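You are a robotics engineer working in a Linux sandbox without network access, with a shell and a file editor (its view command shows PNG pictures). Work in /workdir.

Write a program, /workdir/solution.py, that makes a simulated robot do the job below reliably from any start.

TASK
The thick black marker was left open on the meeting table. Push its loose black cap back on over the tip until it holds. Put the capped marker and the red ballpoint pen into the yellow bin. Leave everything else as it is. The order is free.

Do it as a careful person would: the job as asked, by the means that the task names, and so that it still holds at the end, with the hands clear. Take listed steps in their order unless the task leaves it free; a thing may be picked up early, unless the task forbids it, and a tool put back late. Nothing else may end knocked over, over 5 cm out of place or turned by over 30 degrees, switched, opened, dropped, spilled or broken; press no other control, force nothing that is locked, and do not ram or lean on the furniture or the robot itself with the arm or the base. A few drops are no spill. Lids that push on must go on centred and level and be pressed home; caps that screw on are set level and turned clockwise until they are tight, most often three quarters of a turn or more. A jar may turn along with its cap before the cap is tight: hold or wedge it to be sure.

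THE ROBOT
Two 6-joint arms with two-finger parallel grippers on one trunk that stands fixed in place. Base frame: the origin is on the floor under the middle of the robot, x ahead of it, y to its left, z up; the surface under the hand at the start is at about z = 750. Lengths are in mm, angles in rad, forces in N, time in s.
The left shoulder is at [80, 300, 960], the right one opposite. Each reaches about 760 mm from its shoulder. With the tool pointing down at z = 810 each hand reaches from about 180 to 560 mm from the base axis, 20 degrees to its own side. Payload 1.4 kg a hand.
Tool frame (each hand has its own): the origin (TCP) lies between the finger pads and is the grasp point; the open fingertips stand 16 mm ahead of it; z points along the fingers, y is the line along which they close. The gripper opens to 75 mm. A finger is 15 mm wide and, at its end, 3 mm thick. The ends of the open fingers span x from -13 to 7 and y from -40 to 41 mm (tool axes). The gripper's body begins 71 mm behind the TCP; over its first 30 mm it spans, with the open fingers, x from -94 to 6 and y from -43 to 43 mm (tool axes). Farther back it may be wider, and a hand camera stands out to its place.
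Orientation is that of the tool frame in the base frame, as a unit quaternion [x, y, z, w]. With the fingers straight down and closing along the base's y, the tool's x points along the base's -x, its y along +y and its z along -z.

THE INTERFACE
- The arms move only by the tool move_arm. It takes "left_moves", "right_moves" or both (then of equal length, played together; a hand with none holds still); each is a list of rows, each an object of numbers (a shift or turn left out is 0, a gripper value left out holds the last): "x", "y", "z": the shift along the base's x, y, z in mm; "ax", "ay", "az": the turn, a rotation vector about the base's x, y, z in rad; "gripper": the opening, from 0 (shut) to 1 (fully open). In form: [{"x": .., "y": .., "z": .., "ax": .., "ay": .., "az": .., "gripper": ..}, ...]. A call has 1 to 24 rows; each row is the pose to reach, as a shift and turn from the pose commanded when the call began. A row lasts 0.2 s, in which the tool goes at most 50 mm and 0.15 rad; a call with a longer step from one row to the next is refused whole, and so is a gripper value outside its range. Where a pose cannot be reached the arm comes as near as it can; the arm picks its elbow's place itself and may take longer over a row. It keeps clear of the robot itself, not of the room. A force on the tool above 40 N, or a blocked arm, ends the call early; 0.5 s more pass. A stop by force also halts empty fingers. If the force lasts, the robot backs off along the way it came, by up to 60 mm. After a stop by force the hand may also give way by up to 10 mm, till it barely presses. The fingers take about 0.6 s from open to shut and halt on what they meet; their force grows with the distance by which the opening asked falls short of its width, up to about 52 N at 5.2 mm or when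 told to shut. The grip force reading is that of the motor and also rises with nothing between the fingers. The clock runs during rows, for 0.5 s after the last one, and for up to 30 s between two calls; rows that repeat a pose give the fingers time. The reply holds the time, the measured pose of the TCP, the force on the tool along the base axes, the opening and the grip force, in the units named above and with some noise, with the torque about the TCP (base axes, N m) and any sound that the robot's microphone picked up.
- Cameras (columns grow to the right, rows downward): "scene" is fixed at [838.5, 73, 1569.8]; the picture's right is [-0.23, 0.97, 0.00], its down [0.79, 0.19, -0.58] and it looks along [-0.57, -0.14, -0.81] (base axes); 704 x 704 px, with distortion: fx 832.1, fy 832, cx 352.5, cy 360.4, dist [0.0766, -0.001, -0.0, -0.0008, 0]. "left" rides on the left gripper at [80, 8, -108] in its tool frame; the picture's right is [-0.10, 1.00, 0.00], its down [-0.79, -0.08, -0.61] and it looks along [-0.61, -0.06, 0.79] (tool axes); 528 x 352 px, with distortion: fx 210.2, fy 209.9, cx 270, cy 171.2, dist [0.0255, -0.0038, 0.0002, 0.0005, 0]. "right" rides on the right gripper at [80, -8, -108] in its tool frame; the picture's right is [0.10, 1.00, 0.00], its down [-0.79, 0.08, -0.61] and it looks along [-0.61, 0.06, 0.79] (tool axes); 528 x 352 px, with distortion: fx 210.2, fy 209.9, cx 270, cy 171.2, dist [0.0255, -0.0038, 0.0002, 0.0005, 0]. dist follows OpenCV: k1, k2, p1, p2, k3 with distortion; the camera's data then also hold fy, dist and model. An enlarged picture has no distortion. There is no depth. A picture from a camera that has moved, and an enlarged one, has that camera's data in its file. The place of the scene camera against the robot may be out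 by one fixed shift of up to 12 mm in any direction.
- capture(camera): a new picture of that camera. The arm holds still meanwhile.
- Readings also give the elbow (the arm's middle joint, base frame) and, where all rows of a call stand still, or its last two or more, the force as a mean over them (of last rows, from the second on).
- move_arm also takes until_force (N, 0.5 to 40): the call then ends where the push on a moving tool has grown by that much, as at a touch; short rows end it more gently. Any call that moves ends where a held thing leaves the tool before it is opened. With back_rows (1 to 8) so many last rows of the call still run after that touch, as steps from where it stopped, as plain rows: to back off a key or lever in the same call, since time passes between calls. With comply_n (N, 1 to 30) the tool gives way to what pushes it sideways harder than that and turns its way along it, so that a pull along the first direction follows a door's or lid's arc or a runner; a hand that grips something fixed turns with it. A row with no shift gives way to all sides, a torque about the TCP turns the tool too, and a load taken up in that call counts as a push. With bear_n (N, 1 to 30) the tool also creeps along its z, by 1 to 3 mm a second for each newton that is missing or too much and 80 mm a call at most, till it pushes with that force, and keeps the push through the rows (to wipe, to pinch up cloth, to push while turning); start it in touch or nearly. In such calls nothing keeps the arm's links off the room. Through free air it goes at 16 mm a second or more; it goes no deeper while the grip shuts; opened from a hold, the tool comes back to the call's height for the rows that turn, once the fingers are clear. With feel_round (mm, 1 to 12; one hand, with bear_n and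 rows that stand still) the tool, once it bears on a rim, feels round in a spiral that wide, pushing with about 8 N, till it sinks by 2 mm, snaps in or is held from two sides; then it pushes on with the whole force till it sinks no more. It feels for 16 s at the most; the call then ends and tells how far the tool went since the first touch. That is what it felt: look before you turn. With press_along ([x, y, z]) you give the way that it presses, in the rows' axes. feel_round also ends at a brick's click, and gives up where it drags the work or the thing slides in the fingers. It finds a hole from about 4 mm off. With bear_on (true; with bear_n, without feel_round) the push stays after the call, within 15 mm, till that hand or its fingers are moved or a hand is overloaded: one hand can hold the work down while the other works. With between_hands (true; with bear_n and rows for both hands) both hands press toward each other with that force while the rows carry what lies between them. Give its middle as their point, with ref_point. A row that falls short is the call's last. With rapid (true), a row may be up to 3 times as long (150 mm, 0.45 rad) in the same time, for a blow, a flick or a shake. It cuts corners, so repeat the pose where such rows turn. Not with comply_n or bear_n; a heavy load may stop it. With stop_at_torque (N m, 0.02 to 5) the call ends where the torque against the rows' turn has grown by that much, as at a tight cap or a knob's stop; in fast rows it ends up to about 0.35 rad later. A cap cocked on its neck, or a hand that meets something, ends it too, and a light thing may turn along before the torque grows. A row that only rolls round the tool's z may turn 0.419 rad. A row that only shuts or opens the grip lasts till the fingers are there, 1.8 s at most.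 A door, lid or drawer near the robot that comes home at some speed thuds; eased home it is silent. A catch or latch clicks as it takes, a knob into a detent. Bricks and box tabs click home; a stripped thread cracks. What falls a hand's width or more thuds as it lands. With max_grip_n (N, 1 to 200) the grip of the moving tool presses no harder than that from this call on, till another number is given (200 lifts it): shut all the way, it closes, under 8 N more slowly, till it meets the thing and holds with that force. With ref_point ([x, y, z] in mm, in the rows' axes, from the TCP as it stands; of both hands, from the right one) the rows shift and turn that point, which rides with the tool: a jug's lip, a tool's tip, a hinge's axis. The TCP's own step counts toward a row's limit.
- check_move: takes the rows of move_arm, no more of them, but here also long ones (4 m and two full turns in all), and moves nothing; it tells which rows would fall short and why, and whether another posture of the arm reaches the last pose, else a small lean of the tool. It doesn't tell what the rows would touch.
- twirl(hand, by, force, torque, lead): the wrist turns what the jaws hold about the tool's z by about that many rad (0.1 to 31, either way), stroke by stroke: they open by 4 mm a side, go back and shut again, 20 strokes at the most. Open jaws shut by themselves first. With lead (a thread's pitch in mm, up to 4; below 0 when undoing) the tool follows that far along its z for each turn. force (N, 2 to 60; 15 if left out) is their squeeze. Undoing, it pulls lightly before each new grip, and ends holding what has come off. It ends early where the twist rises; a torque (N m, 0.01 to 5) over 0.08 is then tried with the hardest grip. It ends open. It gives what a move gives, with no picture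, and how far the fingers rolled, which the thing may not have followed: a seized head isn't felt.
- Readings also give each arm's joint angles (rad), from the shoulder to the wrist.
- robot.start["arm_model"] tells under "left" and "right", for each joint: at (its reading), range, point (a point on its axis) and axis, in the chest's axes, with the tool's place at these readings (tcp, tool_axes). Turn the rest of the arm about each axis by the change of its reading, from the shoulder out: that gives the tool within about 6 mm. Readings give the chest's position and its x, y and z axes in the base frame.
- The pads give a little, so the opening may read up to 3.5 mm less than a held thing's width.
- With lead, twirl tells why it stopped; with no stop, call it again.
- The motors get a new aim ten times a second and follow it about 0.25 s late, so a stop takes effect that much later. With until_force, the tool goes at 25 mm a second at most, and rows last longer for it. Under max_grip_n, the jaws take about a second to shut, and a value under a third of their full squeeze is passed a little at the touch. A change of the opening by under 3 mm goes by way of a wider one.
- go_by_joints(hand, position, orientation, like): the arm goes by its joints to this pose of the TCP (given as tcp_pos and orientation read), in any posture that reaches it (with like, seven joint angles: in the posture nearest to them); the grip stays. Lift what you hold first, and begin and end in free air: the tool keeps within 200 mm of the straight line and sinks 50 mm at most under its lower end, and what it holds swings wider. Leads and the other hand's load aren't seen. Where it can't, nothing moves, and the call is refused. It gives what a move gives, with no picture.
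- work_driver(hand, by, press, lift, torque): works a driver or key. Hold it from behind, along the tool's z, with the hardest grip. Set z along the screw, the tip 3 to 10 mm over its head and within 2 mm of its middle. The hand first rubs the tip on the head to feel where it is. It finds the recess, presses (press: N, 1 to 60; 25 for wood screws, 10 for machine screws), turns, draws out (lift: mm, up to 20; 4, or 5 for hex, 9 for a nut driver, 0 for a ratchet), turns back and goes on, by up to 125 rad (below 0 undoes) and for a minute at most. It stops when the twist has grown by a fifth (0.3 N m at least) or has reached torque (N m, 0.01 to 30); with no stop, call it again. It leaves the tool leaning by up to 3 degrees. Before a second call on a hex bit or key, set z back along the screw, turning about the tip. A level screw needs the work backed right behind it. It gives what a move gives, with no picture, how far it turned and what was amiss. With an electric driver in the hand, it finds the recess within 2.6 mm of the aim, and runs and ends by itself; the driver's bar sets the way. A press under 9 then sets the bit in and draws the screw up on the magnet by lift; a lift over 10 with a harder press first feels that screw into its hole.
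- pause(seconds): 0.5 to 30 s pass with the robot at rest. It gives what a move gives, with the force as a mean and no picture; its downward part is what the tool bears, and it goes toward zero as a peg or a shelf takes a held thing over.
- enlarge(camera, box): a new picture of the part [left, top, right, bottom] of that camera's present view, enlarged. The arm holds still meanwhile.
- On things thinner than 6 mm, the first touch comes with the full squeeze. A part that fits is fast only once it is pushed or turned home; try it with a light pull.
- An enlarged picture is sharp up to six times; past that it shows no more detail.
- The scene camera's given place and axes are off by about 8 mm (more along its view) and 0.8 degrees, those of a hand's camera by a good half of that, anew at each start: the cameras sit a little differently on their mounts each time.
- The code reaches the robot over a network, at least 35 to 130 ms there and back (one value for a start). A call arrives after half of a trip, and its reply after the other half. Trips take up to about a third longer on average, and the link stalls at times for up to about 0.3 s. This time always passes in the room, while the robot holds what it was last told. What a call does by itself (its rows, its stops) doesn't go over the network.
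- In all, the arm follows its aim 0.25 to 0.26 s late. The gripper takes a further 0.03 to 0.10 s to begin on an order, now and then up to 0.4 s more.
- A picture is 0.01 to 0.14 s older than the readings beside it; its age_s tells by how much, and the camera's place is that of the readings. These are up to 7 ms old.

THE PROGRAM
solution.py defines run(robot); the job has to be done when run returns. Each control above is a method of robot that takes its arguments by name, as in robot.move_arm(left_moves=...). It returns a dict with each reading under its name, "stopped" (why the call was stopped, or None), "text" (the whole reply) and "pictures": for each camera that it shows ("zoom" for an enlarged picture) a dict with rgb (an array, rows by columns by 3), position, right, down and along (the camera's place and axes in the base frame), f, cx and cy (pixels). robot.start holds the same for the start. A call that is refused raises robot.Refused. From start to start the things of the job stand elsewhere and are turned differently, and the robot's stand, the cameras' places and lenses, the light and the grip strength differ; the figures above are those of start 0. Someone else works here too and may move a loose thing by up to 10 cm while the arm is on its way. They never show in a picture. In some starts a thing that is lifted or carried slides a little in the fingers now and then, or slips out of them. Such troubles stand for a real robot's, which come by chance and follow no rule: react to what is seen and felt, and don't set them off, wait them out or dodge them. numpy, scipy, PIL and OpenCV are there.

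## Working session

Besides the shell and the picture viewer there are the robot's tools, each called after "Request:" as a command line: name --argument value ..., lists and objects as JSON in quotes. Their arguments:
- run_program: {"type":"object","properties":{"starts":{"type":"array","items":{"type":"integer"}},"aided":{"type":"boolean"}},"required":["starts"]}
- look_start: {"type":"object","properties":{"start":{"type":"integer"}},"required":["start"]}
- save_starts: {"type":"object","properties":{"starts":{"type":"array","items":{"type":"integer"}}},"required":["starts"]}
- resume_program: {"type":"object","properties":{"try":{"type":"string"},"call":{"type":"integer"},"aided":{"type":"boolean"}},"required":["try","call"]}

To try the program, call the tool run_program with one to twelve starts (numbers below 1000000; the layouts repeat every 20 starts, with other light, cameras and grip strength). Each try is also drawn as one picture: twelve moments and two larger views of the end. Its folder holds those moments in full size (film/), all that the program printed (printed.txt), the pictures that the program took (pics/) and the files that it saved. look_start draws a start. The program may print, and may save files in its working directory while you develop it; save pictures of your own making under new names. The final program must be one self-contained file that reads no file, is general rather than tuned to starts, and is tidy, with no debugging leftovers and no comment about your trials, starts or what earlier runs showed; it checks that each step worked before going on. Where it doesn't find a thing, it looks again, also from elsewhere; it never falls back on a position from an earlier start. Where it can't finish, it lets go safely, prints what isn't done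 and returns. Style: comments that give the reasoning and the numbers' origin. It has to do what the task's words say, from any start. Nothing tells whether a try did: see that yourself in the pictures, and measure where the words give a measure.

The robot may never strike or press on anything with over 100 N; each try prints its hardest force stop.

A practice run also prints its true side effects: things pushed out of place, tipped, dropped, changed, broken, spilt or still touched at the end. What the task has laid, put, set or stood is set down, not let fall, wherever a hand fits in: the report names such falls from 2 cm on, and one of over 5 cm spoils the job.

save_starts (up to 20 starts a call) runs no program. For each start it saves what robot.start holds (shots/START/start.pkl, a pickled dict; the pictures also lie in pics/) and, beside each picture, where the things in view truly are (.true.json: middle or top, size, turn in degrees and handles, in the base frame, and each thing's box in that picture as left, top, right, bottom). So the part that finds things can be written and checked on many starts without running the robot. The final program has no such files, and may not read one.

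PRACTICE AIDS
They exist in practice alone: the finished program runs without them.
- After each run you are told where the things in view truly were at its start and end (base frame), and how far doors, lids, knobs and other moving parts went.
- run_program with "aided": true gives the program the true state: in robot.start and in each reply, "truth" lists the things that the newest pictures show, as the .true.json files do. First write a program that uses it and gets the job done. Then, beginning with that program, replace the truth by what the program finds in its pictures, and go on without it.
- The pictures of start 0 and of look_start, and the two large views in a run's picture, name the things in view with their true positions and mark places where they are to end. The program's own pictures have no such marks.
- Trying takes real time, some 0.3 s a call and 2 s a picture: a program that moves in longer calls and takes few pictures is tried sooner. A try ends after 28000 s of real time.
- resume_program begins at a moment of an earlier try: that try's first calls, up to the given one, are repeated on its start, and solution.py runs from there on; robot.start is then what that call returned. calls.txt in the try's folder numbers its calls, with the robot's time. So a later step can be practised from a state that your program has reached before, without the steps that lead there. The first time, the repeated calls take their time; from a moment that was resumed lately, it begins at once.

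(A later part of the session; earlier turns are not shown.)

```bash
cd /workdir && cat src/10_geometry.py src/20_shapes.py src/40_arms.py
```

```text
"""Put the cap on the black marker, then lay the marker and the red pen into the yellow bin.

There is no depth picture, and the soft arms' readings are off by millimetres and degrees. So everything
is found by laying the outline of its known shape over a picture: the scene camera gives a hint, and the
camera of the hand that is to act gives the place. Each step ends with a check; a step that has not worked
raises Setback, after which the job takes stock and goes on from what it finds.

Lengths are in mm and angles in rad, in the base frame unless a comment says otherwise.
"""
import collections
import itertools

import cv2
import numpy as np
from scipy.spatial.distance import cdist
from scipy.spatial.transform import Rotation

X, Y, Z = np.eye(3)
rad = np.radians
TABLE = 750.0  # height of the table top, as given


# ---------------------------------------------------------------- geometry

def unit(v):
    v = np.asarray(v, float)
    return v / np.maximum(np.linalg.norm(v, axis=-1, keepdims=True), 1e-9)


def turn(w):
    """The rotation matrix of a rotation vector, or a stack of them."""
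    w = np.asarray(w, float)
    if w.ndim == 1:
        return cv2.Rodrigues(w.reshape(3, 1))[0]
    return Rotation.from_rotvec(w.reshape(-1, 3)).as_matrix().reshape(w.shape + (3,))


def turn_about(axis, angle):
    return turn(np.asarray(angle, float)[..., None] * axis)


def rotate(R, v):
    return (R @ np.asarray(v, float)[..., None])[..., 0]


def turn_vector(R):
    return Rotation.from_matrix(R).as_rotvec()


def turn_onto(a, b):
    """The smallest rotation that takes direction a onto direction b."""
    return turn(unit(np.cross(a, b)) * np.arctan2(np.linalg.norm(np.cross(a, b)), np.dot(a, b)))


def heading_of(v):
    return np.arctan2(v[..., 1], v[..., 0])


def wrap(angle):
    return (angle + np.pi) % (2 * np.pi) - np.pi


def across(v, axis):
    """The part of v that is square to the unit vector axis."""
    return v - axis * np.dot(v, axis)


def lattice(*axes):
    return np.array(list(itertools.product(*axes)), float)


def box(xs, ys, zs):
    return lattice(xs, ys, zs)


def span(half, step):
    n = int(round(half / step))
    return np.arange(-n, n + 1) * step


class Pose:
    """A rigid placement, or a stack of them. Calling it maps points; a * b chains two."""

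    def __init__(self, p=(0, 0, 0), R=None):
        self.p = np.array(p, float)
        self.R = np.eye(3) if R is None else np.array(R, float)
        if self.p.ndim > 1 or self.R.ndim > 2:
            size = np.broadcast_shapes(self.p.shape[:-1], self.R.shape[:-2])
            self.p, self.R = np.broadcast_to(self.p, size + (3,)), np.broadcast_to(self.R, size + (3, 3))

    def __call__(self, points):
        points = np.asarray(points, float)
        return points @ self.R.swapaxes(-1, -2) + (self.p[..., None, :] if points.ndim > 1 else self.p)

    def __mul__(self, other):
        return Pose(self.p + rotate(self.R, other.p), self.R @ other.R)

    def __getitem__(self, index):
        return Pose(self.p[index], self.R[index])

    def inverse(self):
        back = self.R.swapaxes(-1, -2)
        return Pose(-rotate(back, self.p), back)

    def shifted(self, d):
        return Pose(self.p + d, self.R)

    def turned(self, R, about):
        return Pose(about + rotate(R, self.p - about), R @ self.R)

    def toward(self, other, share):
        w = turn_vector(other.R @ self.R.T)
        return Pose(self.p + share * (other.p - self.p), turn(share * w) @ self.R)

    def off(self, other):
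        """Distance (mm) and angle (rad) to another pose."""
        return np.linalg.norm(other.p - self.p), np.linalg.norm(turn_vector(other.R @ self.R.T))

    @property
    def axis(self):
        """Pens, marker and cap have their length along their own x."""
        return self.R[..., 0]


def pose_along(p, axis, side):
    """A pose with its x along axis and its y as near to side as can be."""
    x = unit(axis)
    y = unit(across(np.asarray(side, float), x))
    return Pose(p, np.column_stack([x, y, np.cross(x, y)]))


def stack(poses):
    return Pose([pose.p for pose in poses], [pose.R for pose in poses])


def angle_about(axis, a, b):
    """The angle from a to b, seen along axis."""
    return np.arctan2(np.cross(a, b) @ axis, (a * b).sum(-1) - (a @ axis) * (b @ axis))


# ---------------------------------------------------------------- shapes
# Sizes (mm) are measured in enlarged pictures. Each shape is a list of convex parts.

def lathe(*profile):
    """The corners of a round convex part along x, from (x, radius) pairs."""
    a = np.arange(24) * np.pi / 12
    return np.vstack([np.column_stack([np.full(24, x), r * np.cos(a), r * np.sin(a)]) for x, r in profile])


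def slab(ys, *profile):
    """The corners of a flat convex part between two values of y, from (x, z) pairs."""
    return np.array([[x, y, z] for y in ys for x, z in profile], float)


class Shape:
    def __init__(self, colour, parts, blank=(), rings=(), ends=(0, 0), radius=0.0):
        self.colour = colour  # what sets it off from the table
        self.parts = list(parts)
        self.blank = list(blank)  # parts whose own outline cannot be relied on
        self.rings = rings  # (x, way to the bright side) of the label's borders
        self.ends, self.radius = ends, radius


# Marker: x runs from the butt (-68) to the nib (68); the barrel ends in a shoulder at x = 33.
SHOULDER, NIB = 33.0, 68.0
BARREL = [lathe((-68, 7.0), (-67, 7.7), (-50.5, 7.7)), lathe((-5.9, 8.4), (SHOULDER, 8.4))]
LABEL = dict(blank=[lathe((-50.5, 8.4), (-5.9, 8.4))], rings=((-48.8, 1), (-5.9, -1)))
POINT = [lathe((SHOULDER, 6.6), (47.5, 6.6), (56, 3.7)), lathe((56, 3.7), (60, 3.3)),
         lathe((60, 2.4), (63.5, 2.4), (NIB, 1.0))]
MARKER = Shape("black", BARREL + POINT, ends=(-68, NIB), radius=8.4, **LABEL)
MARKER_FRONT = Shape("black", BARREL[1:] + POINT, LABEL["blank"], ends=(0, NIB), radius=8.4)
# Cap: x runs from the closed end (-21) to the mouth (21).
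MOUTH = 21.0
CAP_BODY = lathe((-21, 7.6), (-19, 8.5), (-16, 9), (MOUTH, 9))
CAP = Shape("black", [CAP_BODY], ends=(-21, MOUTH), radius=9.0)
# Lying, it rolls till its thin clip meets the table on one side or the other.
CLIP = slab((8, 12), (-17, -8), (14, -8), (14, -3), (-17, -3))
LYING_CAPS = [CAP] + [Shape("black", [CAP_BODY, CLIP * [1, side, 1]], ends=CAP.ends, radius=9.0) for side in (-1, 1)]
# Standing, it often mirrors the lamp in its flat top, and then the dark part ends at that disc.
SHINY_CAP = Shape("black", [lathe((-19.5, 8.5), (-16, 9), (MOUTH, 9))], blank=[lathe((-21.5, 9.3), (-19, 9.3))],
                  rings=((-20.3, -1),), ends=CAP.ends, radius=9.0)
# Seated, the cap's mouth rests on the shoulder.
CAPPED = Shape("black", BARREL + [CAP_BODY * [-1, 1, 1] + (SHOULDER + MOUTH) * X],
               ends=(-68, SHOULDER + 2 * MOUTH), radius=8.4, **LABEL)
# Pen: x runs from the button to the tip.
PEN = Shape("red", [lathe((-65, 4.6), (13, 5.0), (47, 5.2), (65, 1.8)), lathe((-74, 2.8), (-65, 2.8))],
            ends=(-74, 65), radius=5.0)
# Bin: x runs toward its low front, z up from the table.
BIN_FLOOR = 6.0
BIN_SIDE = [slab((73, 76), (-101, 49), (-101, 95), (81, 95), (112, 49)),  # a wall and the two runs of its rim
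            slab((73, 80), (-102, 95), (-102, 110), (79, 110), (81, 95)),
            slab((73, 80), (81, 95), (79, 110), (113, 60), (113, 49))]
BIN = Shape("yellow", [
    np.vstack([box((-101, 90), (-74, 74), (0,)), box((-101, 112), (-76, 76), (49,))]),  # up to the front's height
    box((109, 113), (-80, 80), (49, 60)), slab((-52, 52), (98, 25), (108, 25), (119, 45), (109, 45)),  # lip and label
    box((-101, -98), (-76, 76), (49, 110)),  # the back wall, then the hook on it
    box((-118, -101), (-77, 77), (107, 110)), box((-119, -101), (-67, 67), (93, 110)),
] + [part * [1, side, 1] for part in BIN_SIDE for side in (-1, 1)])
# What may hide its floor: the walls, each with the way that its outside faces.
BIN_WALLS = [(-X, box((-107, -101), (-80, 80), (0, 110))), (X, slab((-80, 80), (88, 0), (115, 47), (113, 60)))]
BIN_WALLS += [(side * Y, slab((74 * side, 80 * side), (-107, 0), (-107, 110), (79, 110), (113, 60), (90, 0)))
              for side in (-1, 1)]

# The hand, in tool axes. A finger's y is counted outward from its pad.
FINGER_EDGE = np.array([[4.8, 16.1, -29.9], [5.1, 7.8, -10.4], [5.3, 3.0, 15.8], [5.9, 1.8, 16.0],
                        [4.5, 0, 16.9], [-8.1, 0, 15.8], [-31.8, 0, -18.6]])  # as its own camera sees it
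FINGER = [np.vstack([FINGER_EDGE[1:6], [[-9, 3, 16], [5, 0, -10.4], [-26, 0, -10.4], [-26, 4, -10.4]]]),
          np.array([[5, 0, -10.4], [5.1, 7.8, -10.4], [-26, 0, -10.4], [-26, 4, -10.4], [5, 0, -71],
                    [5, 30, -60], [5, 30, -71], [-70, 0, -50], [-94, 0, -62], [-94, 12, -71]])]
PAD = np.array([-2.0, 0, 8])  # where the pads hold a lying thing
TIP_CORNERS = box((-9, 5), (0,), (16,))
PALM = [box((-94, 7), (-46, 46), (-92, -62)), box((-100, -12), (-34, 34), (-230, -92))]
CAMERA_AT = {"left": np.array([80, 8, -108.0]), "right": np.array([80, -8, -108.0])}
CAMERA_AXES = {"left": [[-0.0978, 0.9952, 0], [-0.7870, -0.0773, -0.6121], [-0.6092, -0.0599, 0.7908]],
               "right": [[0.0978, 0.9952, 0], [-0.7870, 0.0773, -0.6121], [-0.6092, 0.0599, 0.7908]]}


def finger_points(points, gap, side):
    return (points + Y * gap / 2) * [1, side, 1]


def hand_parts(gap):
    return [finger_points(part, gap, side) for part in FINGER for side in (-1, 1)] + PALM


# ---------------------------------------------------------------- the arms and the room round them

MOVING_JOINTS = [0, 1, 3, 4, 5, 6]  # the third of the seven readings is a stand-in
# Friction makes each joint trail its order. This is how far (rad) it stays behind after turning back,
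# measured as order less reading; at the shoulder it amounts to 11 mm.
BACKLASH = np.array([0.006, 0.022, 0.016, 0.014, 0.010, 0.010])
SIDE = {"left": 1, "right": -1}
PLATE = box((-40, 178), (-420, 420), (825, 893))  # what the arms stand on, measured in the scene pictures
COLUMN = box((-35, 75), (-45, 45), (893, 1700))


class Arm:
    """Kinematics from the given arm model: a swivel, three parallel hinges, a side hinge and a roll."""

    def __init__(self, model, chest):
        self.at = np.array(model["at"])[MOVING_JOINTS]
        self.range = np.array(model["range"])[MOVING_JOINTS]
        self.axes = unit(np.array(model["axis"])[MOVING_JOINTS])
        self.points = np.array(model["point"])[MOVING_JOINTS] + chest
        self.tool = Pose(np.array(model["tcp"]) + chest,
                         Rotation.from_matrix(np.array(model["tool_axes"]).T).as_matrix())
        # The last two axes meet in the wrist.
        self.wrist = self.points[5] + self.axes[5] * ((self.points[4] - self.points[5]) @ self.axes[5])

    def forward(self, joints):
        pose = Pose()
        for axis, point, angle in zip(self.axes, self.points, np.moveaxis(joints - self.at, -1, 0)):
            pose = pose * Pose().turned(turn_about(axis, angle), point)
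        return pose * self.tool

    def solve(self, tool):
        """For tool poses: the joints, how far (rad) they stay from their limits, and balls that cover the arm."""
        swivel_axis, hinge, _, _, side_axis, roll_axis = self.axes
        foot, shoulder, elbow, knuckle, housing, _ = self.points
        wrist = tool(self.tool.inverse()(self.wrist))
        swivel = angle_about(swivel_axis, self.wrist - foot, wrist - foot)
        back = turn_about(swivel_axis, -swivel)
        rest = back @ tool.R @ self.tool.R.T
        pointing = rotate(rest, roll_axis)
        zero = np.arctan2(hinge @ roll_axis, hinge @ np.cross(side_axis, roll_axis))
        way = np.sign(np.cos(zero))
        side = way * (np.arcsin(np.clip(pointing @ hinge, -1, 1)) - np.arcsin(hinge @ roll_axis))
        side_turn = turn_about(side_axis, side)
        pitch = angle_about(hinge, rotate(side_turn, roll_axis), pointing)
        pitch_turn = turn_about(hinge, pitch)
        roll = angle_about(roll_axis, side_axis, rotate((pitch_turn @ side_turn).swapaxes(-1, -2) @ rest, side_axis))
        goal = foot + rotate(back, wrist - foot) - rotate(pitch_turn, self.wrist - knuckle) - shoulder
        upper, fore = elbow - shoulder, knuckle - elbow
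        a, b, c = np.linalg.norm(upper), np.linalg.norm(fore), np.linalg.norm(goal, axis=-1)
        bend = np.arccos(np.clip((c * c - a * a - b * b) / (2 * a * b), -1, 1)) - angle_about(hinge, upper, fore)
        lift = angle_about(hinge, upper + rotate(turn_about(hinge, bend), fore), goal)
        joints = self.at + wrap(np.stack([swivel, lift, bend, pitch - lift - bend, side, roll], -1))
        spare = np.minimum(joints - self.range[:, 0], self.range[:, 1] - joints).min(-1)
        spare = np.minimum(spare, (a + b - c) / 100)  # near full stretch, count 10 mm of reach as 0.1 rad
        elbow_now = shoulder + rotate(turn_about(hinge, lift), upper)
        centres = [shoulder + 0 * goal, (shoulder + elbow_now) / 2]
        centres += [elbow_now + share * (shoulder + goal - elbow_now) for share in (0, 0.25, 0.5, 0.75, 1)]
        centres.append(shoulder + goal + rotate(pitch_turn, housing - knuckle))
        centres = np.stack(centres, -2) - foot
        return joints, spare, foot + centres @ back


ARM_RADII = np.array([60, 50, 55, 45, 45, 45, 50, 44.0])


def hand_balls(hand, gap):
    """Balls (x, y, z, radius; tool axes) that cover a hand. The first eight are the fingertips."""
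    tips = [[x, y, z, 1.5] for x, y, z in ((5, 1.5, 14.5), (-9, 1.5, 14.5), (2, 3, 0), (-17, 2, 0))]
    finger = [[0, 5, -15, 5], [-28, 3, -15, 3], [0, 11, -30, 6], [-40, 3, -28, 4], [0, 18, -45, 7],
              [-58, 4, -42, 4], [0, 25, -62, 7], [-30, 12, -45, 6], [-88, 7, -62, 6], [-45, 18, -62, 7]]
    balls = [[x, side * (y + gap / 2), z, r] for x, y, z, r in tips + finger for side in (-1, 1)]
    balls += [[x, y, -81, 10] for x in np.linspace(-84, -4, 5) for y in np.linspace(-33, 33, 4)
              if abs(x + 44) > 30 or abs(y) > 30]
    balls += [[x, y, z, 3] for x in (-91, 3) for y in (-40, 40) for z in (-74, -88)]
    balls += [[-44, 0, z, 31] for z in (-105, -125, -145, -165)] + [[-88, 0, -112, 18]]
    camera = CAMERA_AT[hand] + [7, 0, -9]  # a cube of 22 mm on a boom
    balls += [[*camera, 18]] + [[*(camera + share * ([-20, 0, -125] - camera)), 7] for share in np.arange(2, 9) / 9]
    return np.array(balls, float)


def thing_balls(shape):
    xs = np.linspace(shape.ends[0] + 5, shape.ends[1] - 5, 7)
    return np.column_stack([xs, 0 * xs, 0 * xs, 0 * xs + shape.radius])


def box_distance(points, corners):
    return np.linalg.norm(np.maximum(np.maximum(corners.min(0) - points, points - corners.max(0)), 0), axis=-1)


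def bin_distance(points, bin_pose, enter):
    """Distance to the bin, which counts as solid unless the hand is to enter it. Overhangs reach the table."""
    x, y, z = np.moveaxis((points - bin_pose.p) @ bin_pose.R, -1, 0)
    top = np.maximum(z - 110, 0.81 * (x - 79) + 0.58 * (z - 110))  # the sides slope down to the low front
    gaps = np.stack([np.maximum(-120 - x, x - 120), np.abs(y) - 80, top])
    outside = np.linalg.norm(np.maximum(gaps, 0), axis=0) + np.minimum(gaps.max(0), 0)
    if not enter:
        return outside
    front = np.where(z < 58, 0.9 * (84 + 0.47 * np.maximum(z, 0) - x), np.hypot(111 - x, z - 58) * np.sign(111 - x))
    return np.maximum(outside, np.minimum(np.minimum(x + 101, 72 - np.abs(y)), front))


def sight_room(bin_pose, place, camera):
    """How far the line of sight from a camera to a place stays from the bin's walls."""
    return bin_distance(place + np.multiply.outer(np.linspace(0.1, 0.8, 8), camera - place), bin_pose, True).min(0)


def in_bin(point, bin_pose):
    x, y, _ = bin_pose.inverse()(point)
    return -103 < x < 110 and abs(y) < 75


def hand_over(heading, lean=0.0, tip=0.0):
    """Tool axes with the camera's side toward heading. Lean swings the fingers that way, tip swings them sideways."""
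    down = np.diag([1.0, -1.0, -1.0])
    return turn_about(Z, heading) @ turn_about(X, tip) @ turn_about(Y, -np.asarray(lean)) @ down
```

```bash
cd /workdir && cat src/30_vision.py src/35_search.py
```

```text
# ---------------------------------------------------------------- pictures

NEAR = 15.0  # a camera sees nothing nearer than this


def sample(image, uv):
    """Bilinear values of a picture at any array of pixel places."""
    flat = uv.reshape(-1, 2).astype(np.float32)
    flat = np.pad(flat, ((0, -len(flat) % 1024), (0, 0))).reshape(-1, 1024, 2)
    out = cv2.remap(image, flat, None, cv2.INTER_LINEAR, borderMode=cv2.BORDER_REPLICATE)
    count = uv.size // 2
    return out.reshape(flat.shape[0] * 1024, -1)[:count].reshape(uv.shape[:-1] + (-1,))


class View:
    """A picture with the pose of its camera, which may be off by about tilt rad round a pivot."""

    def __init__(self, picture, camera, pivot, tilt):
        self.rgb = np.asarray(picture["rgb"], np.float32)
        self.position, self.axes, self.pivot, self.tilt = camera.p, camera.R.T, pivot, tilt
        self.f = np.array([picture["f"], picture.get("fy", picture["f"])], float)
        self.centre = np.array([picture["cx"], picture["cy"]], float)
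        self.k = np.array(picture.get("dist", (0, 0))[:2], float)
        self.free = np.ones(self.rgb.shape[:2], np.uint8)  # pixels that nothing known hides
        self.free[[0, 1, -2, -1]] = self.free[:, [0, 1, -2, -1]] = 0
        self.layers = {}
        self.ground = TABLE  # the height of what the things in it lie on

    def depth(self, points):
        return (points - self.position) @ self.axes[2]

    def distort(self, xy):
        r2 = np.minimum((xy ** 2).sum(-1, keepdims=True), 3.0)  # the lens model ends outside the picture
        return self.centre + self.f * xy * (1 + self.k[0] * r2 + self.k[1] * r2 ** 2)

    def project(self, points):
        q = (np.asarray(points, float) - self.position) @ self.axes.T
        return self.distort(q[..., :2] / np.maximum(q[..., 2:], NEAR))

    def rays(self, uv):
        xy = seen = (np.asarray(uv, float) - self.centre) / self.f
        for _ in range(5):
            r2 = (xy ** 2).sum(-1, keepdims=True)
            xy = seen / (1 + self.k[0] * r2 + self.k[1] * r2 ** 2)
        return unit(xy @ self.axes[:2] + self.axes[2])

    def on_plane(self, uv, z):
        d = self.rays(uv)
        return self.position + d * (z - self.position[2]) / np.minimum(d[..., 2:], -1e-3)

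    def scale(self, point):
        """Pixels per mm at a point."""
        return self.f[0] / max(self.depth(point), 30.0)

    def frame(self, points, margin):
        """A box of the picture's own shape round these points and margin mm more, or None if it gains little."""
        size = np.array(self.free.shape[::-1])
        uv = np.clip(self.project(points), 0, size)
        share = max((np.ptp(uv, axis=0) + 2 * margin * self.scale(points.mean(0))) / size)
        half = size * max(share, 1 / 5) / 2  # enlarging stays sharp up to six times
        middle = np.clip((uv.min(0) + uv.max(0)) / 2, half, size - half)
        return [int(v) for v in np.r_[middle - half, middle + half]] if share < 0.85 else None

    def hide(self, parts, margin):
        """Leave out the pixels that these convex parts cover, and margin mm round them."""
        for part in parts:
            q = (part - self.position) @ self.axes.T
            q = (q[:, None] + margin * box((-1, 1), (-1, 1), (0,))).reshape(-1, 3)
            a, b = q[q[:, 2] > NEAR, None], q[q[:, 2] <= NEAR]  # cut off what lies behind the camera
            q = np.vstack([a[:, 0], (a + (b - a) * (a[..., 2:] - NEAR) / (a - b)[..., 2:]).reshape(-1, 3)])
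            if len(q):
                uv = np.rint(self.distort(q[:, :2] / q[:, 2:])).astype(np.int32)
                cv2.fillConvexPoly(self.free, cv2.convexHull(uv), 0)

    def hide_balls(self, centres, radii):
        for centre, radius, uv in zip(centres, radii, self.project(centres)):
            if self.depth(centre) > radius:
                cv2.circle(self.free, tuple(int(v) for v in uv), int(radius * self.scale(centre)), 0, -1)

    def shows(self, uv):
        h, w = self.free.shape
        return self.free[np.clip(np.rint(uv[..., 1]), 0, h - 1).astype(int),
                         np.clip(np.rint(uv[..., 0]), 0, w - 1).astype(int)] > 0

    def layer(self, colour, blur):
        """Ratios and logarithms of the colours, which the light changes little."""
        key = colour, max(0.5, round(blur * 2) / 2)
        if key not in self.layers:
            r, g, b = cv2.split(cv2.GaussianBlur(self.rgb, (0, 0), key[1]))
            if colour == "black":  # brightness, and two hues for where the black plastic shines
                image = cv2.merge([np.log(np.maximum(np.maximum(r, g), b) + 8),
                                   1.5 * np.log((g + 20) / (r + 20)), 0.7 * np.log((b + 20) / (g + 20))])
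            elif colour == "red":
                image = np.maximum(2 * (r - g) / (r + g + b + 20), 0)
            else:
                image = np.maximum(3 * (np.minimum(r, 1.3 * g) - b) / (r + g + b + 20) - 0.3, 0)
            self.layers[key] = image
        return self.layers[key]

    def contrast(self, colour, inside, outside, blur):
        """How much the pairs of pixels look like a thing of that colour before something else."""
        image = self.layer(colour, blur)
        d = sample(image, outside) - sample(image, inside)
        if colour != "black":
            return np.maximum(-d[..., 0], 0)
        brighter = np.maximum(d[..., 0], -0.25 * d[..., 0])
        return np.sqrt(brighter ** 2 + d[..., 1] ** 2 + d[..., 2] ** 2)

    def edge(self, colour, uv, normal, reach):
        return self.contrast(colour, uv - reach * normal, uv + reach * normal, reach / 1.5)


def outline(view, shape, pose, spacing):
    """Points (own axes) about spacing mm apart on a shape's outline, and their outward normals in the picture."""
    parts = shape.parts + shape.blank
    pixels = [view.project(pose(part)) for part in parts]
    hulls = [cv2.convexHull(uv.astype(np.float32), returnPoints=False).ravel() for uv in pixels]
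    sides = []
    for uv, hull in zip(pixels, hulls):
        d = np.roll(uv[hull], -1, axis=0) - uv[hull]
        sides.append((uv[hull], unit(np.column_stack([d[:, 1], -d[:, 0]])), np.linalg.norm(d, axis=1)))
    step = spacing * view.scale(pose.p)
    # Only its ends tell where along itself a slender thing lies, so they get more points.
    lengthwise = unit(np.diff(view.project(pose([-X, X])), axis=0)[0])
    stress = np.ptp(shape.ends) / (4 * shape.radius) if shape.radius else 0.0
    points, normals = [], []
    for i, part in enumerate(shape.parts):
        corners, (_, normal, length) = part[hulls[i]], sides[i]
        length = length * (1 + stress * (normal @ lengthwise) ** 4)
        total = np.r_[0, np.cumsum(length)]
        at = np.arange(step / 2, total[-1], max(step, total[-1] / 400))
        k = np.minimum(np.searchsorted(total, at) - 1, len(length) - 1)
        share = ((at - total[k]) / np.maximum(length[k], 1e-9))[:, None]
        P = corners[k] + share * (np.roll(corners, -1, axis=0)[k] - corners[k])
        probe = view.project(pose(P)) + 0.3 * step * normal[k]
        keep = view.depth(pose(P)) > 20
        for j, (start, n, _) in enumerate(sides):
            if j != i:
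                keep &= (probe @ n.T - (start * n).sum(1)).max(1) > 0
        points.append(P[keep])
        normals.append(normal[k][keep])
    facing = pose.inverse()(view.position)
    for x, way in shape.rings:
        a = np.arctan2(facing[2], facing[1]) + span(0.7, spacing / shape.radius / 2)
        P = np.column_stack([np.full(len(a), x), shape.radius * np.cos(a), shape.radius * np.sin(a)])
        points.append(P)
        normals.append(unit(view.project(pose(P + way * X)) - view.project(pose(P))))
    return np.vstack(points), np.vstack(normals)


class Fit:
    """A shape laid over a picture: score is the mean strength of its outline (0 to 1), seen the share in view."""

    def __init__(self, values, pose, score, seen):
        self.values, self.pose, self.score, self.seen = values, pose, score, seen


def best_fit(fits):
    return max(filter(None, fits), key=lambda found: found.score, default=None)


def fit(view, colour, trace, place, start, sigma, shifts, coarse, tries=3):
    """Find the values for which an outline lies best on the picture's edges.

    place(values) gives the pose and trace(pose) the outline; sigma tells how far each value may stray
    from start. The shifts from start are tried first, with edges blurred to coarse mm. The best few are
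    then drawn to the nearest edges by least squares, searching ever closer round the outline.
    """
    start, sigma = np.array(start, float), np.array(sigma, float)
    nudge = np.minimum(sigma, 1.0) * 1e-2
    scale = view.scale(place(start).p)
    fine = max(1.3, 0.12 * coarse * scale)

    def slopes(values, points):
        here = place(values)(points)
        return here, np.array([(place(values + d)(points) - here) / d.sum() for d in np.diag(nudge)])

    def rate(uv, normals, reach):
        shown = view.shows(uv)
        strength = np.tanh(view.edge(colour, uv, normals, reach) / 0.35) * shown
        return strength.sum(-1) / np.maximum(shown.sum(-1), 1), shown.mean(-1)

    points, normals = trace(place(start))
    if len(points) < 8:
        return None
    few = slice(None, None, max(1, len(points) // 90))
    here, slope = slopes(start, points[few])
    score, seen = rate(view.project(here + np.tensordot(shifts, slope, 1)), normals[few], max(1.3, coarse * scale))
    # What is hidden counts as a weak edge, so that a sliver in view cannot win.
    merit = score * seen + 0.3 * (1 - seen) - 0.01 * ((shifts / sigma) ** 2).sum(1)
    best, best_merit = None, -np.inf
    for _ in range(tries):
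        top = merit.argmax()
        if merit[top] == -np.inf:
            break
        values = start + shifts[top]
        merit[np.abs(np.tensordot(shifts - shifts[top], slope[:, ::6], 1)).max((1, 2)) < 2.5 * coarse] = -np.inf
        for search in np.array([1.5, 1.0, 0.7, 0.5, 0.35, 0.25]) * coarse * scale + 1.0:
            points, normals = trace(place(values))
            here, lean = slopes(values, points)
            uv = view.project(here)
            along = np.linspace(-search, search, 17)
            strength = view.edge(colour, uv[:, None] + along[:, None] * normals[:, None], normals[:, None],
                                 max(fine, search / 4))
            peak = np.clip((strength * np.exp(-0.35 * (along / search) ** 2)).argmax(1), 1, 15)
            a, b, c = (strength[np.arange(len(uv)), peak + d] for d in (-1, 0, 1))
            miss = along[peak] + np.clip((c - a) / np.maximum(4 * b - 2 * a - 2 * c, 1e-6), -1, 1) * search / 8
            trust = np.tanh(b / 0.35) ** 2 * view.shows(uv)
            J = ((view.project(here + lean * nudge[:, None, None]) - uv) * normals).sum(-1).T / nudge
            change = np.zeros(len(start))
            for _ in range(4):
                # Neighbouring points err alike, so each counts as if it were some pixels unsure.
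                weight = trust / (1 + ((miss - J @ change) / (0.35 * search)) ** 2) ** 2 / (1.5 * fine) ** 2
                change = np.linalg.solve((J.T * weight) @ J + np.diag(sigma ** -2),
                                         J.T @ (weight * miss) - (values - start) / sigma ** 2)
            values = values + change
        pose = place(values)
        points, normals = trace(pose)
        # Shiny plastic mirrors the table along its rim, so the verdict looks some way to either side.
        score, seen = rate(view.project(pose(points)), normals, max(1.5 * fine, 0.8 * scale))
        total = score * seen + 0.3 * (1 - seen) - 0.01 * (((values - start) / sigma) ** 2).sum()
        if total > best_merit:
            best, best_merit = Fit(values, pose, float(score), float(seen)), total
    return best


def fit_camera_shift(view, gap):
    """How far the fingers lie from where a hand's camera (view in tool axes) expects them."""
    points, ahead = [], []
    for side in (-1, 1):
        corners = finger_points(FINGER_EDGE, gap, side)[::side]
        for a, b in zip(corners[:-1], corners[1:]):
            for share in np.linspace(0.1, 0.9, 8):
                points.append(a + share * (b - a))
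                ahead.append(points[-1] + 0.01 * (b - a))
    points, ahead = np.array(points), np.array(ahead)

    def trace(pose):
        d = view.project(pose(ahead)) - view.project(pose(points))
        return points, unit(np.column_stack([-d[:, 1], d[:, 0]]))

    # The mounts are given as off by about 4.5 mm; the search spans more than twice that.
    shifts = lattice(span(10, 1), span(10, 1), span(12, 3)) @ view.axes
    return fit(view, "black", trace, Pose, np.zeros(3), [6, 6, 6], shifts, 1.2)


def fit_in_air(view, shape, guess, side, pivot, slack, coarse):
    """Fit a round thing near its guessed pose.

    slack holds how far it may be off: in mm along itself, toward side and square to both, then in rad
    about side and about that third direction. The turns go round pivot.
    """
    frame = pose_along(pivot, guess.axis, side).R

    def place(v):
        return guess.turned(turn(frame @ (0, v[3], v[4])), pivot).shifted(frame @ v[:3])

    # Only what moves the outline much in the picture needs to be searched.
    reach = np.abs(np.array(shape.ends) - (pivot - guess.p) @ guess.axis).max()
    sight = unit(pivot - view.position) @ frame
    shown = np.sqrt(1 - sight[[0, 1, 2, 2, 1]] ** 2) * [1, 1, 1, reach / 2, reach / 2]
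    shifts = lattice(*[span(half, coarse / max(share, 0.1)) for half, share in zip(slack, shown)])
    return fit(view, shape.colour, lambda pose: outline(view, shape, pose, 1.0), place, np.zeros(5),
               np.maximum(slack, [1.5, 1.5, 1.5, 0.03, 0.03]), shifts, coarse)


# ---------------------------------------------------------------- finding things on the table

UPRIGHT = pose_along((0, 0, 0), -Z, X).R  # the cap on its mouth
WORK_AREA = (150, 700), (-520, 520)  # x and y within which an arm can pick a thing up


def resting(shape, x, y, heading, standing=False, ground=TABLE):
    """The pose of a shape that lies, or stands, on the table."""
    height = ground + (MOUTH if standing else shape.radius)
    return Pose(np.stack(np.broadcast_arrays(x, y, height), -1),
                turn_about(Z, heading) @ (UPRIGHT if standing else np.eye(3)))


def is_standing(pose):
    return abs(pose.axis[2]) > 0.7


def fit_on_table(view, shape, guess, slack, swing, coarse, tries=3, tilt=(0, 0)):
    """Fit a shape near its guessed pose, within slack mm and swing rad. The result's pose is the level one.

    tilt is the camera's tilt against its reading, if an earlier fit has shown it.
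    """
    def level_pose(v):
        return Pose(guess.p + v[:3], turn(v[3] * Z) @ guess.R)

    def place(v):  # to a camera that is tilted against its reading, the table seems tilted
        return level_pose(v).turned(turn((v[4], v[5], 0)), view.pivot)

    reach = max(abs(shape.ends[0]), 20) if shape.radius else 120
    # From close by, a long thing's length in the picture depends much on the hand's height.
    heights = span(8, 4) if view.position[2] - TABLE < 200 and reach > 30 else [0]
    shifts = lattice(span(slack, coarse), span(slack, coarse), heights, span(swing, 1.5 * coarse / reach), [0], [0])
    # A hand's height reads up to 7 mm off.
    sigma = [2 * slack, 2 * slack, 4, max(2 * swing, 1e-3), view.tilt, view.tilt]
    looks = [shape] if shape is not CAP else [CAP, SHINY_CAP] if is_standing(guess) else LYING_CAPS
    found = best_fit(fit(view, shape.colour, lambda pose: outline(view, look, pose, reach / 40 + 0.5), place,
                         np.r_[0, 0, 0, 0, tilt], sigma, shifts, coarse, tries) for look in looks)
    if found:
        found.seeming, found.pose, found.tilt = found.pose, level_pose(found.values), found.values[4:]
    return found


def right_colour(view, shape, found):
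    """A shadow or the red pen can have a black thing's outline, but not its colour."""
    if shape is PEN:
        return True
    body = view.project(found.seeming(lattice(np.linspace(*shape.ends, 16)[1:-1], span(4, 4), span(4, 4))))
    body = body[view.shows(body)]
    if len(body) == 0 or sample(view.layer("red", 1.0), body).mean() > 0.25:
        return False
    # The darkest third of the cap is at least three times darker than the table; twice is asked for.
    brightness = view.layer("black", 1.0)
    darker = np.median(brightness[view.free > 0, 0]) - np.percentile(sample(brightness, body)[:, 0], 33)
    return shape is not CAP or darker > np.log(2.1)


def rod_merits(view, shape, poses):
    """A quick test of many poses of a round thing: does it stand out along both sides and at both ends?"""
    sight = unit(poses.p - view.position)
    side = unit(np.cross(poses.axis, sight))[:, None]
    ahead = np.cross(sight[:, None], side)  # the way its axis runs in the picture
    cos = np.abs((poses.axis * sight).sum(-1))[:, None, None]
    low, high = shape.ends
    stations = np.r_[-59, np.linspace(2, high - 22, 5)] if shape.rings else np.linspace(low + 6, high - 6, 6)
    blur = 1.3 * view.scale(np.median(poses.p, 0))

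    def test(inside, *outsides):
        inside, outsides = view.project(inside), [view.project(o) for o in outsides]
        strength = np.min([view.contrast(shape.colour, inside, o, blur) for o in outsides], 0)
        shown = np.all([view.shows(uv) for uv in [inside] + outsides], 0)
        return np.where(shown, np.tanh(strength / 0.4), 0.3).mean(1)

    middle = poses(stations[:, None] * X)
    merit = test(middle, middle + side * (shape.radius + 5), middle - side * (shape.radius + 5))
    beyond = ahead * np.sign((ahead[:, 0] * poses.axis).sum(-1))[:, None, None] * (6 + shape.radius * cos)
    ends = test(poses([(low + 5) * X, (high - 7) * X]), poses([low * X, high * X]) + beyond * [[-1], [1]])
    if shape.rings:  # the white label between the black parts
        return 0.45 * merit + 0.2 * ends + 0.35 * test(poses([-59 * X, 3 * X]), poses([-42 * X, -12 * X]),
                                                       poses([-34 * X, -22 * X]))
    return 0.6 * merit + 0.4 * ends


def spot(view, shape, near=None):
    """All that looks like this shape on the table (within near = (place, mm), if given), the best first."""
    image = view.layer(shape.colour, 1.0)
    image = -image[..., 0] if shape.colour == "black" else image
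    size = int(30 * view.f[0] / (view.position[2] - TABLE)) | 1  # only what is narrower than this is of interest
    image = cv2.morphologyEx(image, cv2.MORPH_TOPHAT, np.ones((size, size), np.uint8))
    pixels = np.argwhere((image > 0.3) & (view.free > 0))[:, ::-1]
    guesses = []
    for standing in (False, True) if shape is CAP else (False,):
        height = resting(shape, 0, 0, 0, standing, view.ground).p[2]
        seeds = np.unique(np.rint(view.on_plane(pixels, height)[:, :2] / 3.5) * 3.5, axis=0)
        seeds = seeds[np.all([(seeds[:, i] > lo) & (seeds[:, i] < hi) for i, (lo, hi) in enumerate(WORK_AREA)], 0)]
        if near is not None:
            seeds = seeds[np.linalg.norm(seeds - near[0][:2], axis=1) < near[1]]
        if not len(seeds):
            continue
        seeds = seeds[::len(seeds) // 4000 + 1]
        headings = [0.0] if standing else np.arange(12) * np.pi / 12 if shape is CAP else np.arange(60) * np.pi / 30
        # A seed on the marker is taken as the middle of its black barrel.
        tried = [resting(shape, *seeds.T, h, standing, view.ground) * Pose(-15 * X * bool(shape.rings))
                 for h in headings]
        merits = np.array([rod_merits(view, shape, poses) for poses in tried])
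        for _ in range(3):
            h, k = np.unravel_index(merits.argmax(), merits.shape)
            if merits[h, k] < 0.5:
                break
            guesses.append((merits[h, k], tried[h][k]))
            merits[:, np.linalg.norm(seeds - seeds[k], axis=1) < 0.6 * shape.ends[1] + 10] = 0
    found = []
    for merit, guess in guesses:
        coarse = max(2.0, 1.3 / view.scale(guess.p))
        swing = 0 if is_standing(guess) else 0.25 if shape is CAP else 0.06
        result = fit_on_table(view, shape, guess, 12 if swing < 0.2 else 6, swing, coarse, 1)
        if result and result.seen > 0.45 and right_colour(view, shape, result):
            result.score = (result.score + merit) / 2
            found.append(result)
    return sorted(found, key=lambda result: -result.score)


def fit_bin(view, guess, slack, tilt=(0, 0)):
    rough = fit_on_table(view, BIN, guess, slack, 0.1, slack / 5, tilt=tilt)
    found = rough and fit_on_table(view, BIN, rough.pose, 9, 0.04, 3.0, tilt=rough.tilt)
    return found if found and found.score > 0.6 and found.seen > 0.2 else None


def spot_bin(view, seen):
    """The poses that the bin may have, the best first: those whose shadow covers the yellow patch are fitted."""
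    yellow = ((view.layer("yellow", 1.0) > 0.35) & (view.free > 0)).astype(np.uint8)
    yellow = cv2.morphologyEx(yellow, cv2.MORPH_OPEN, np.ones((7, 7), np.uint8))  # pencils are too thin
    pixels = np.argwhere(yellow)[::7, ::-1]
    if len(pixels) < 200:
        return []
    middle = np.median(view.on_plane(pixels, TABLE + 55), 0)
    patch, free = yellow[::4, ::4] > 0, view.free[::4, ::4] > 0
    corners = np.vstack(BIN.parts)

    def overlaps(places):
        out = []
        for uv in view.project(resting(BIN, *places.T)(corners)) / 4:
            shadow = np.zeros(patch.shape, np.uint8)
            cv2.fillConvexPoly(shadow, cv2.convexHull(np.rint(np.clip(uv, -2000, 2000)).astype(np.int32)), 1)
            shadow = (shadow > 0) & free
            out.append((shadow & patch).sum() / (shadow | patch).sum())
        return np.array(out)

    places = lattice(middle[0] + span(75, 25), middle[1] + span(75, 25), np.arange(24) * np.pi / 12)
    first = places[overlaps(places).argmax()]
    fits = []
    for quarter in range(4):  # turned by a quarter or a half, the bin looks much the same
        place = first + [0, 0, quarter * np.pi / 2]
        for step in (12, 5):
            places = place + lattice(span(2 * step, step), span(2 * step, step), span(step / 60, step / 120))
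            place = places[overlaps(places).argmax()]
        found = fit_on_table(view, BIN, resting(BIN, *place), 10, 0.05, 5.0, 1)
        if found and found.seen > seen and found.score > 0.6:
            fits.append(found)
    return [found.pose for found in sorted(fits, key=lambda found: -found.score)]


def spot_clutter(view):
    """Places on the table where something small lies: what differs from the median of its surroundings."""
    size = int(40 * view.f[0] / (view.position[2] - TABLE)) | 1
    picture = cv2.GaussianBlur(view.rgb, (0, 0), 1.0)
    ground = cv2.medianBlur(picture.astype(np.uint8), size).astype(np.float32)
    odd = np.abs(np.log((picture + 10) / (ground + 10))).max(2) > 0.4
    yellow = cv2.morphologyEx((view.layer("yellow", 1.0) > 0.2).astype(np.uint8), cv2.MORPH_OPEN, np.ones((7, 7)))
    pixels = np.argwhere(odd & (view.free > 0) & (cv2.dilate(yellow, np.ones((11, 11))) == 0))[:, ::-1]
    places = np.unique(np.rint(view.on_plane(pixels, TABLE + 4) / 10) * 10, axis=0)
    return places[np.all([(places[:, i] > lo) & (places[:, i] < hi) for i, (lo, hi) in enumerate(WORK_AREA)], 0)]
```

```bash
cd /workdir && cat src/70_join.py; cat dev/e9.py; cat dev/build.sh; ls runs | tail -30
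```

```text
# ---------------------------------------------------------------- putting the cap on

def point_of(item, pose):
    """The nib or the mouth."""
    return pose(item.shape.ends[1] * X)


class Joining:
    """One hand holds the marker still, the other brings the cap.

    The cap goes on only within about 4 mm and 5 degrees, and the hands' readings are worse than that.
    So the readings serve only to carry on from what the two hands' cameras have seen.
    """

    def __init__(self, rig, holder, capper):
        self.rig, self.holder, self.capper = rig, holder, capper
        self.offset = Pose()  # how the cap lies, as the holder has it, against its own hand's reading
        self.ahead = 0.0  # how far the orders have run ahead of the cap: the soft arms make it a push
        self.blocked = False  # whether the nib has met something at the cap's end

    @property
    def cap(self):
        return self.capper.held * self.offset

    @property
    def way(self):
        """The direction of the push, as the mean of both readings."""
        return unit(self.capper.held.axis - self.holder.held.axis)

    def errors(self):
        """The gap from nib to mouth, the cap's miss to the side, and the turn that would line it up."""
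        marker, cap = self.holder.held, self.cap
        apart = cap(MOUTH * X) - marker(NIB * X)
        return apart @ marker.axis, across(apart, marker.axis), turn_onto(cap.axis, -marker.axis)

    def aim(self, gap):
        now, aside, R = self.errors()
        return self.capper.pose.turned(R, self.capper.held(MOUTH * X)).shifted((now - gap) * self.way - aside)

    def expected(self, hand):
        """The other hand's part, where this hand's camera should see it."""
        return self.cap if hand is self.holder else self.capper.held * self.cap.inverse() * self.holder.held

    def look(self, hand, slack):
        other = self.rig.other(hand).item
        front = self.expected(hand)(np.outer(other.shape.ends[1] - np.array([0, 50]), X))
        view = self.rig.look(hand, np.vstack([hand.pose(PAD), front]), 12 + slack)
        if self.errors()[0] > 0:
            self.rig.refit_grasp(hand, view)
        view.hide([hand.held(part) for part in hand.item.shape.parts + hand.item.shape.blank], 0.5)
        return view

    def locate(self, hand, view, shape, slack):
        """Find the other hand's part, of this shape, within slack mm.

        Gives the normal of the plane through camera and own part, and the shift and lean for the cap
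        that would make things lie as seen.
        """
        other, guess = self.rig.other(hand), self.expected(hand)
        point = point_of(other.item, guess)
        # Black fingers on black plastic leave no outline, and where they lie on it is 3 mm unsure.
        fingers = [other.grasp.inverse()((part[:, None] + box((-3, 3), (-1, 1), (-3, 3))).reshape(-1, 3))
                   for part in hand_parts(other.gap)[:4]]
        shape = Shape(shape.colour, shape.parts, shape.blank + fingers, shape.rings, shape.ends, shape.radius)
        normal, lean = unit(np.cross(hand.held.axis, hand.held.p - view.position)), min(slack, 12) / 90
        found = fit_in_air(view, shape, guess, normal, point, (slack, slack, slack, lean, lean), 1.0 + slack / 10)
        if found is None or found.score < 0.65 or found.seen < 0.15:
            return None
        shift = (point_of(other.item, found.pose) - point) * (1 if hand is self.holder else -1)
        return normal, shift, found.pose.axis - guess.axis

    def correct(self, shift, lean):
        cap = self.cap
        cap = cap.turned(turn_onto(cap.axis, unit(cap.axis + lean)), cap(MOUTH * X)).shifted(shift)
        self.offset = self.capper.held.inverse() * cap

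    def sight(self):
        """A first look from afar, by the capper's camera alone: the readings may be 40 mm out."""
        found = self.locate(self.capper, self.look(self.capper, 46), MARKER_FRONT, 46)
        if found is None:
            raise Setback("the marker is not to be seen from the cap")
        self.correct(found[1], np.zeros(3))

    def measure(self, slack):
        """Look with both cameras. Tells whether each has seen the other hand's part."""
        views = {hand: self.look(hand, slack) for hand in (self.holder, self.capper)}
        normals = []
        # The long marker is the easier to find, and that tells the holder's camera how far off the cap is.
        for hand, shape in ((self.capper, MARKER if slack < 10 else MARKER_FRONT), (self.holder, CAP)):
            found = self.locate(hand, views[hand], shape, slack)
            if found is None:
                return False
            # Each camera is exact across its plane; the holder's also sees the gap from the side.
            normal, shift, lean = found
            normals.append(normal)
            known = np.array(normals + [self.way])
            wanted = np.zeros((len(known), 2))
            wanted[-2] = normal @ shift, normal @ lean
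            if hand is self.holder and self.errors()[0] > 0:
                wanted[-1, 0] = self.way @ shift
            self.correct(*np.linalg.lstsq(known, wanted, rcond=0.1)[0].T)
        return True

    def line_up(self):
        """Close in by steps, till the cap stands 5 mm before the nib, within 1.5 mm and 2 degrees."""
        self.sight()
        self.rig.settle(self.capper, self.aim(18), within=3.0)
        slack, gap, blind = 14.0, 18.0, 0
        for _ in range(9):
            seen = self.measure(slack)
            now, aside, R = self.errors()
            miss, angle = np.linalg.norm(aside), np.linalg.norm(turn_vector(R))
            if seen and now < 8 and miss < 1.5 and angle < rad(2):
                return
            blind += not seen
            if blind > 2:
                raise Setback("the cameras do not make out nib and cap")
            slack = 5.0 if seen else slack + 9
            gap = 5.0 if seen and (miss < 6 or gap == 5) else 10.0
            self.rig.settle(self.capper, self.aim(gap), within=1.0, step=6.0)
        raise Setback("the cap does not come into line")

    def advance(self, distance):
        before, tool = self.errors()[0], self.capper.pose
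        poses = line(tool, tool.shifted(distance * self.way), 3.0)
        self.rig.move(self.capper, [row(tool, pose) for pose in poses + poses[-1:]])
        self.ahead += distance - (before - self.errors()[0])

    def rock(self):
        """Free a cap that has jammed askew: tilt it all round about its mouth, under the push."""
        tool, mouth = self.capper.pose, self.capper.held(MOUTH * X)
        frame = pose_along(mouth, self.way, Z).R
        turns = [turn(frame @ (0, np.cos(a), np.sin(a)) * rad(6)) for a in np.arange(13) * np.pi / 6]
        self.rig.move(self.capper, [row(tool, tool.turned(R, mouth)) for R in turns] + [row(tool, tool)] * 2)

    def push_home(self):
        """Push till the cap snaps on. That takes about 5 N, and the arms give about 1 N for each mm."""
        self.rig.heard = ""
        for gap in (-6, -17):  # the nib's cone is narrower than the mouth, so there is still play to steer in
            self.rig.settle(self.capper, self.aim(gap), within=2.0, step=4.0, tries=2)
            self.blocked = self.errors()[0] > gap + 6
            if self.blocked:
                raise Setback("the nib does not enter the cap")
        if self.measure(3.0):
            self.rig.send(self.capper, [self.aim(-20)], 3.0)
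        while "snap" not in self.rig.heard and self.ahead < 26:
            self.advance(6.0)
        if "snap" not in self.rig.heard:
            self.rock()
        return "snap" in self.rig.heard

    def holds(self):
        """Take the push back and pull lightly: the cap comes off only at about 9 N."""
        self.rig.heard, before = "", self.errors()[0]
        self.advance(-self.ahead - 6)
        # The arms' give shows as 3 to 4 mm in the readings; a loose cap would follow twice as far.
        return "pop" not in self.rig.heard and self.errors()[0] - before < 6

    def withdraw(self, gap):
        self.rig.send(self.capper, [self.capper.pose.shifted(-(gap + max(self.ahead, 0)) * self.way)], 10.0)
def _experiment(robot):
    job = Job(robot)
    rnd = np.random.default_rng(int(abs(robot.start["pictures"]["scene"]["position"][0]) * 10))
    while not job.attempt(job.find_bin): pass
    T = _STATE["truth"]; c = np.array(T["marker cap"]["centre"], float)
    def rod(dx, dy, hd, half, r): return np.array([c[0] + dx, c[1] + dy, 750 + r]) + np.outer(np.linspace(-half, half, 9), level(np.array(rad(hd)))), r
    rods = [(c[None], 9), rod(18, 202, -66, 68, 8), rod(73, -137, 19.5, 72, 5), rod(159, 269, 5, 90, 4)]
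    true = resting(BIN, *T["parts bin"]["centre"][:2], rad(T["parts bin"]["yaw"]))
    best = None; want = rnd.uniform(22, 40)
    for _ in range(400):
        d = level(np.array(rnd.uniform(np.pi / 2, 3 * np.pi / 2))) * rnd.uniform(50, 100)
        ds = [(bin_distance(p, true.shifted(d), False) - r).min() for p, r in rods]
        m = -abs(ds[0] - want) - 0.1 * min(ds[1:3])
        if min(ds) > 20 and (best is None or m > best[0]): best = m, d, ds
    _, d, ds = best
    print("DRAG", d.round(), np.round(ds))
    ops = []
    for hand in job.hands:
        for p, hd in (((-10, 76, 104), 0), ((-10, -76, 104), 0), ((-108, 0, 104), np.pi / 2)):
            for flip in (0, np.pi):
                for lean in (0, -0.3, 0.3):
                    tool = job.bin * Pose(p, hand_over(hd + flip, lean))
                    way = stack([tool, tool.shifted(d), tool.shifted(70 * Z), tool.shifted(d + 70 * Z)])
                    b = job.bin; job.bin = None; r = job.room(hand, way, 50).min(); job.bin = b
                    ops.append((min(r, 30) - 10 * abs(lean), hand, tool))
    r, hand, tool = max(ops, key=lambda o: o[0])
    job.go(hand, tool.shifted(70 * Z), 60); job.settle(hand, tool, 3); job.shut(hand)
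    job.send(hand, [hand.pose.shifted(d / 2), hand.pose.shifted(d)], 10); job.grip(hand, 55)
    job.send(hand, [hand.pose.shifted(80 * Z)], 10)
    job.bin = job.bin.shifted(d); job.park(hand); robot.capture(camera="scene")
    t = _STATE["truth"]["parts bin"]; true = resting(BIN, *t["centre"][:2], rad(t["yaw"]))
    print("DRAGGED", t["centre"], t["yaw"], np.round([(bin_distance(p, true, False) - r).min() for p, r in rods]))
    job.bin = job.bin.shifted(-d)
    job.work()
_MAX = 450
cd /workdir; cat src/*.py > dev/sol.py
if [ "$1" = dev ]; then cat dev/sol.py dev/hooks.py $2 > solution.py; fi
if [ "$1" = final ]; then cp dev/sol.py solution.py; fi
025_start150
025_start155
026_start0
026_start2
026_start4
026_start6
026_start7
026_start9
027_start155
027_start160
027_start161
027_start162
027_start163
027_start164
027_start165
027_start166
027_start167
027_start168
027_start169
027_start170
028_start0
028_start1
028_start10
028_start11
028_start15
028_start16
028_start17
028_start18
028_start3
028_start7
```

```bash
cd /workdir && cat runs/028_start17/printed.txt | head -60; cat dev/lg.sh; grep -n -i "setback\|bin\b" runs/028_start17/log.txt | cut -c1-220 | head -70
```

```text
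5 DRAG [-55. -26.   0.] [ 24.  62.  26. 181.]
14 DRAGGED [461.0, -5.0, 805.0] -173.0 [ 31.  70.  20. 185.]
15 Setback: the bin has been moved.
129 Setback: the hand has no room at the cap.
133 Setback: the hand has no room at the cap.
137 Setback: the hand has no room at the cap.
141 Setback: the hand has no room at the cap.
142 Setback: no hand can get at the cap.
143 Setback: no hand can get at the cap.
144 Setback: no hand can get at the cap.
145 Setback: no hand can get at the cap.
146 Setback: no hand can get at the cap.
147 Setback: no hand can get at the cap.
148 Setback: no hand can get at the cap.
149 Setback: no hand can get at the cap.
150 Setback: no hand can get at the cap.
151 Setback: no hand can get at the cap.
152 Setback: no hand can get at the cap.
163 Not done: the cap is not on the marker.
# short log of a run: lg.sh RUN [from [to]]
d=$(ls -d /workdir/runs/$1* | head -1); [ -d /workdir/runs/$1 ] && d=/workdir/runs/$1; f=$d/log.txt; [ -f $f ] || f=$d/printed.txt
grep -v 'fit_on_table\|spot \|fit_in_air\|-> travel' $f | awk -v a=${2:-0} -v b=${3:-9999} '{ if ($1+0>0) n=$1+0; if (n>=a && n<=b) print }' | cut -c1-175
1:  0    0.0 find_bin
12:  3    5.5   -> measure_bin True [495.5 20.6 746.5] hd-175 el0 tilt [ 1.7 -0.3  0. ] TRUE [509.0, 26.0, 805.0] yaw -174.0 tilt 0
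17:  5   11.3   -> find_bin [495.5 20.6 746.5] hd-175 el0 TRUE [509.0, 26.0, 805.0] yaw -174.0 tilt 0
28: 15   30.5 Setback: the bin has been moved.
30: 15   30.5 find_bin
41: 18   36.1   -> measure_bin True [465.3 -2.9 758.1] hd-173 el0 tilt [ 1.7 -1.1  0. ] TRUE [461.0, -5.0, 805.0] yaw -173.0 tilt 0
46: 20   41.7   -> find_bin [465.3 -2.9 758.1] hd-173 el0 TRUE [461.0, -5.0, 805.0] yaw -173.0 tilt 0
78: 37   69.2    place_in_bin right [-11.1 30.5 12.4] hd170 el0 room 20.4
88: 41   75.9   -> measure_bin True [453.5 8.7 753.1] hd-173 el0 tilt [ 4.  -2.5  0. ] TRUE [461.0, -5.0, 805.0] yaw -173.0 tilt 0
295:129  246.8 Setback: the hand has no room at the cap.
313:133  252.6 Setback: the hand has no room at the cap.
331:137  259.4 Setback: the hand has no room at the cap.
350:141  265.9 Setback: the hand has no room at the cap.
363:142  265.9 Setback: no hand can get at the cap.
376:143  265.9 Setback: no hand can get at the cap.
389:144  265.9 Setback: no hand can get at the cap.
402:145  265.9 Setback: no hand can get at the cap.
415:146  265.9 Setback: no hand can get at the cap.
429:147  265.9 Setback: no hand can get at the cap.
442:148  265.9 Setback: no hand can get at the cap.
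455:149  265.9 Setback: no hand can get at the cap.
468:150  265.9 Setback: no hand can get at the cap.
481:151  265.9 Setback: no hand can get at the cap.
494:152  265.9 Setback: no hand can get at the cap.
```

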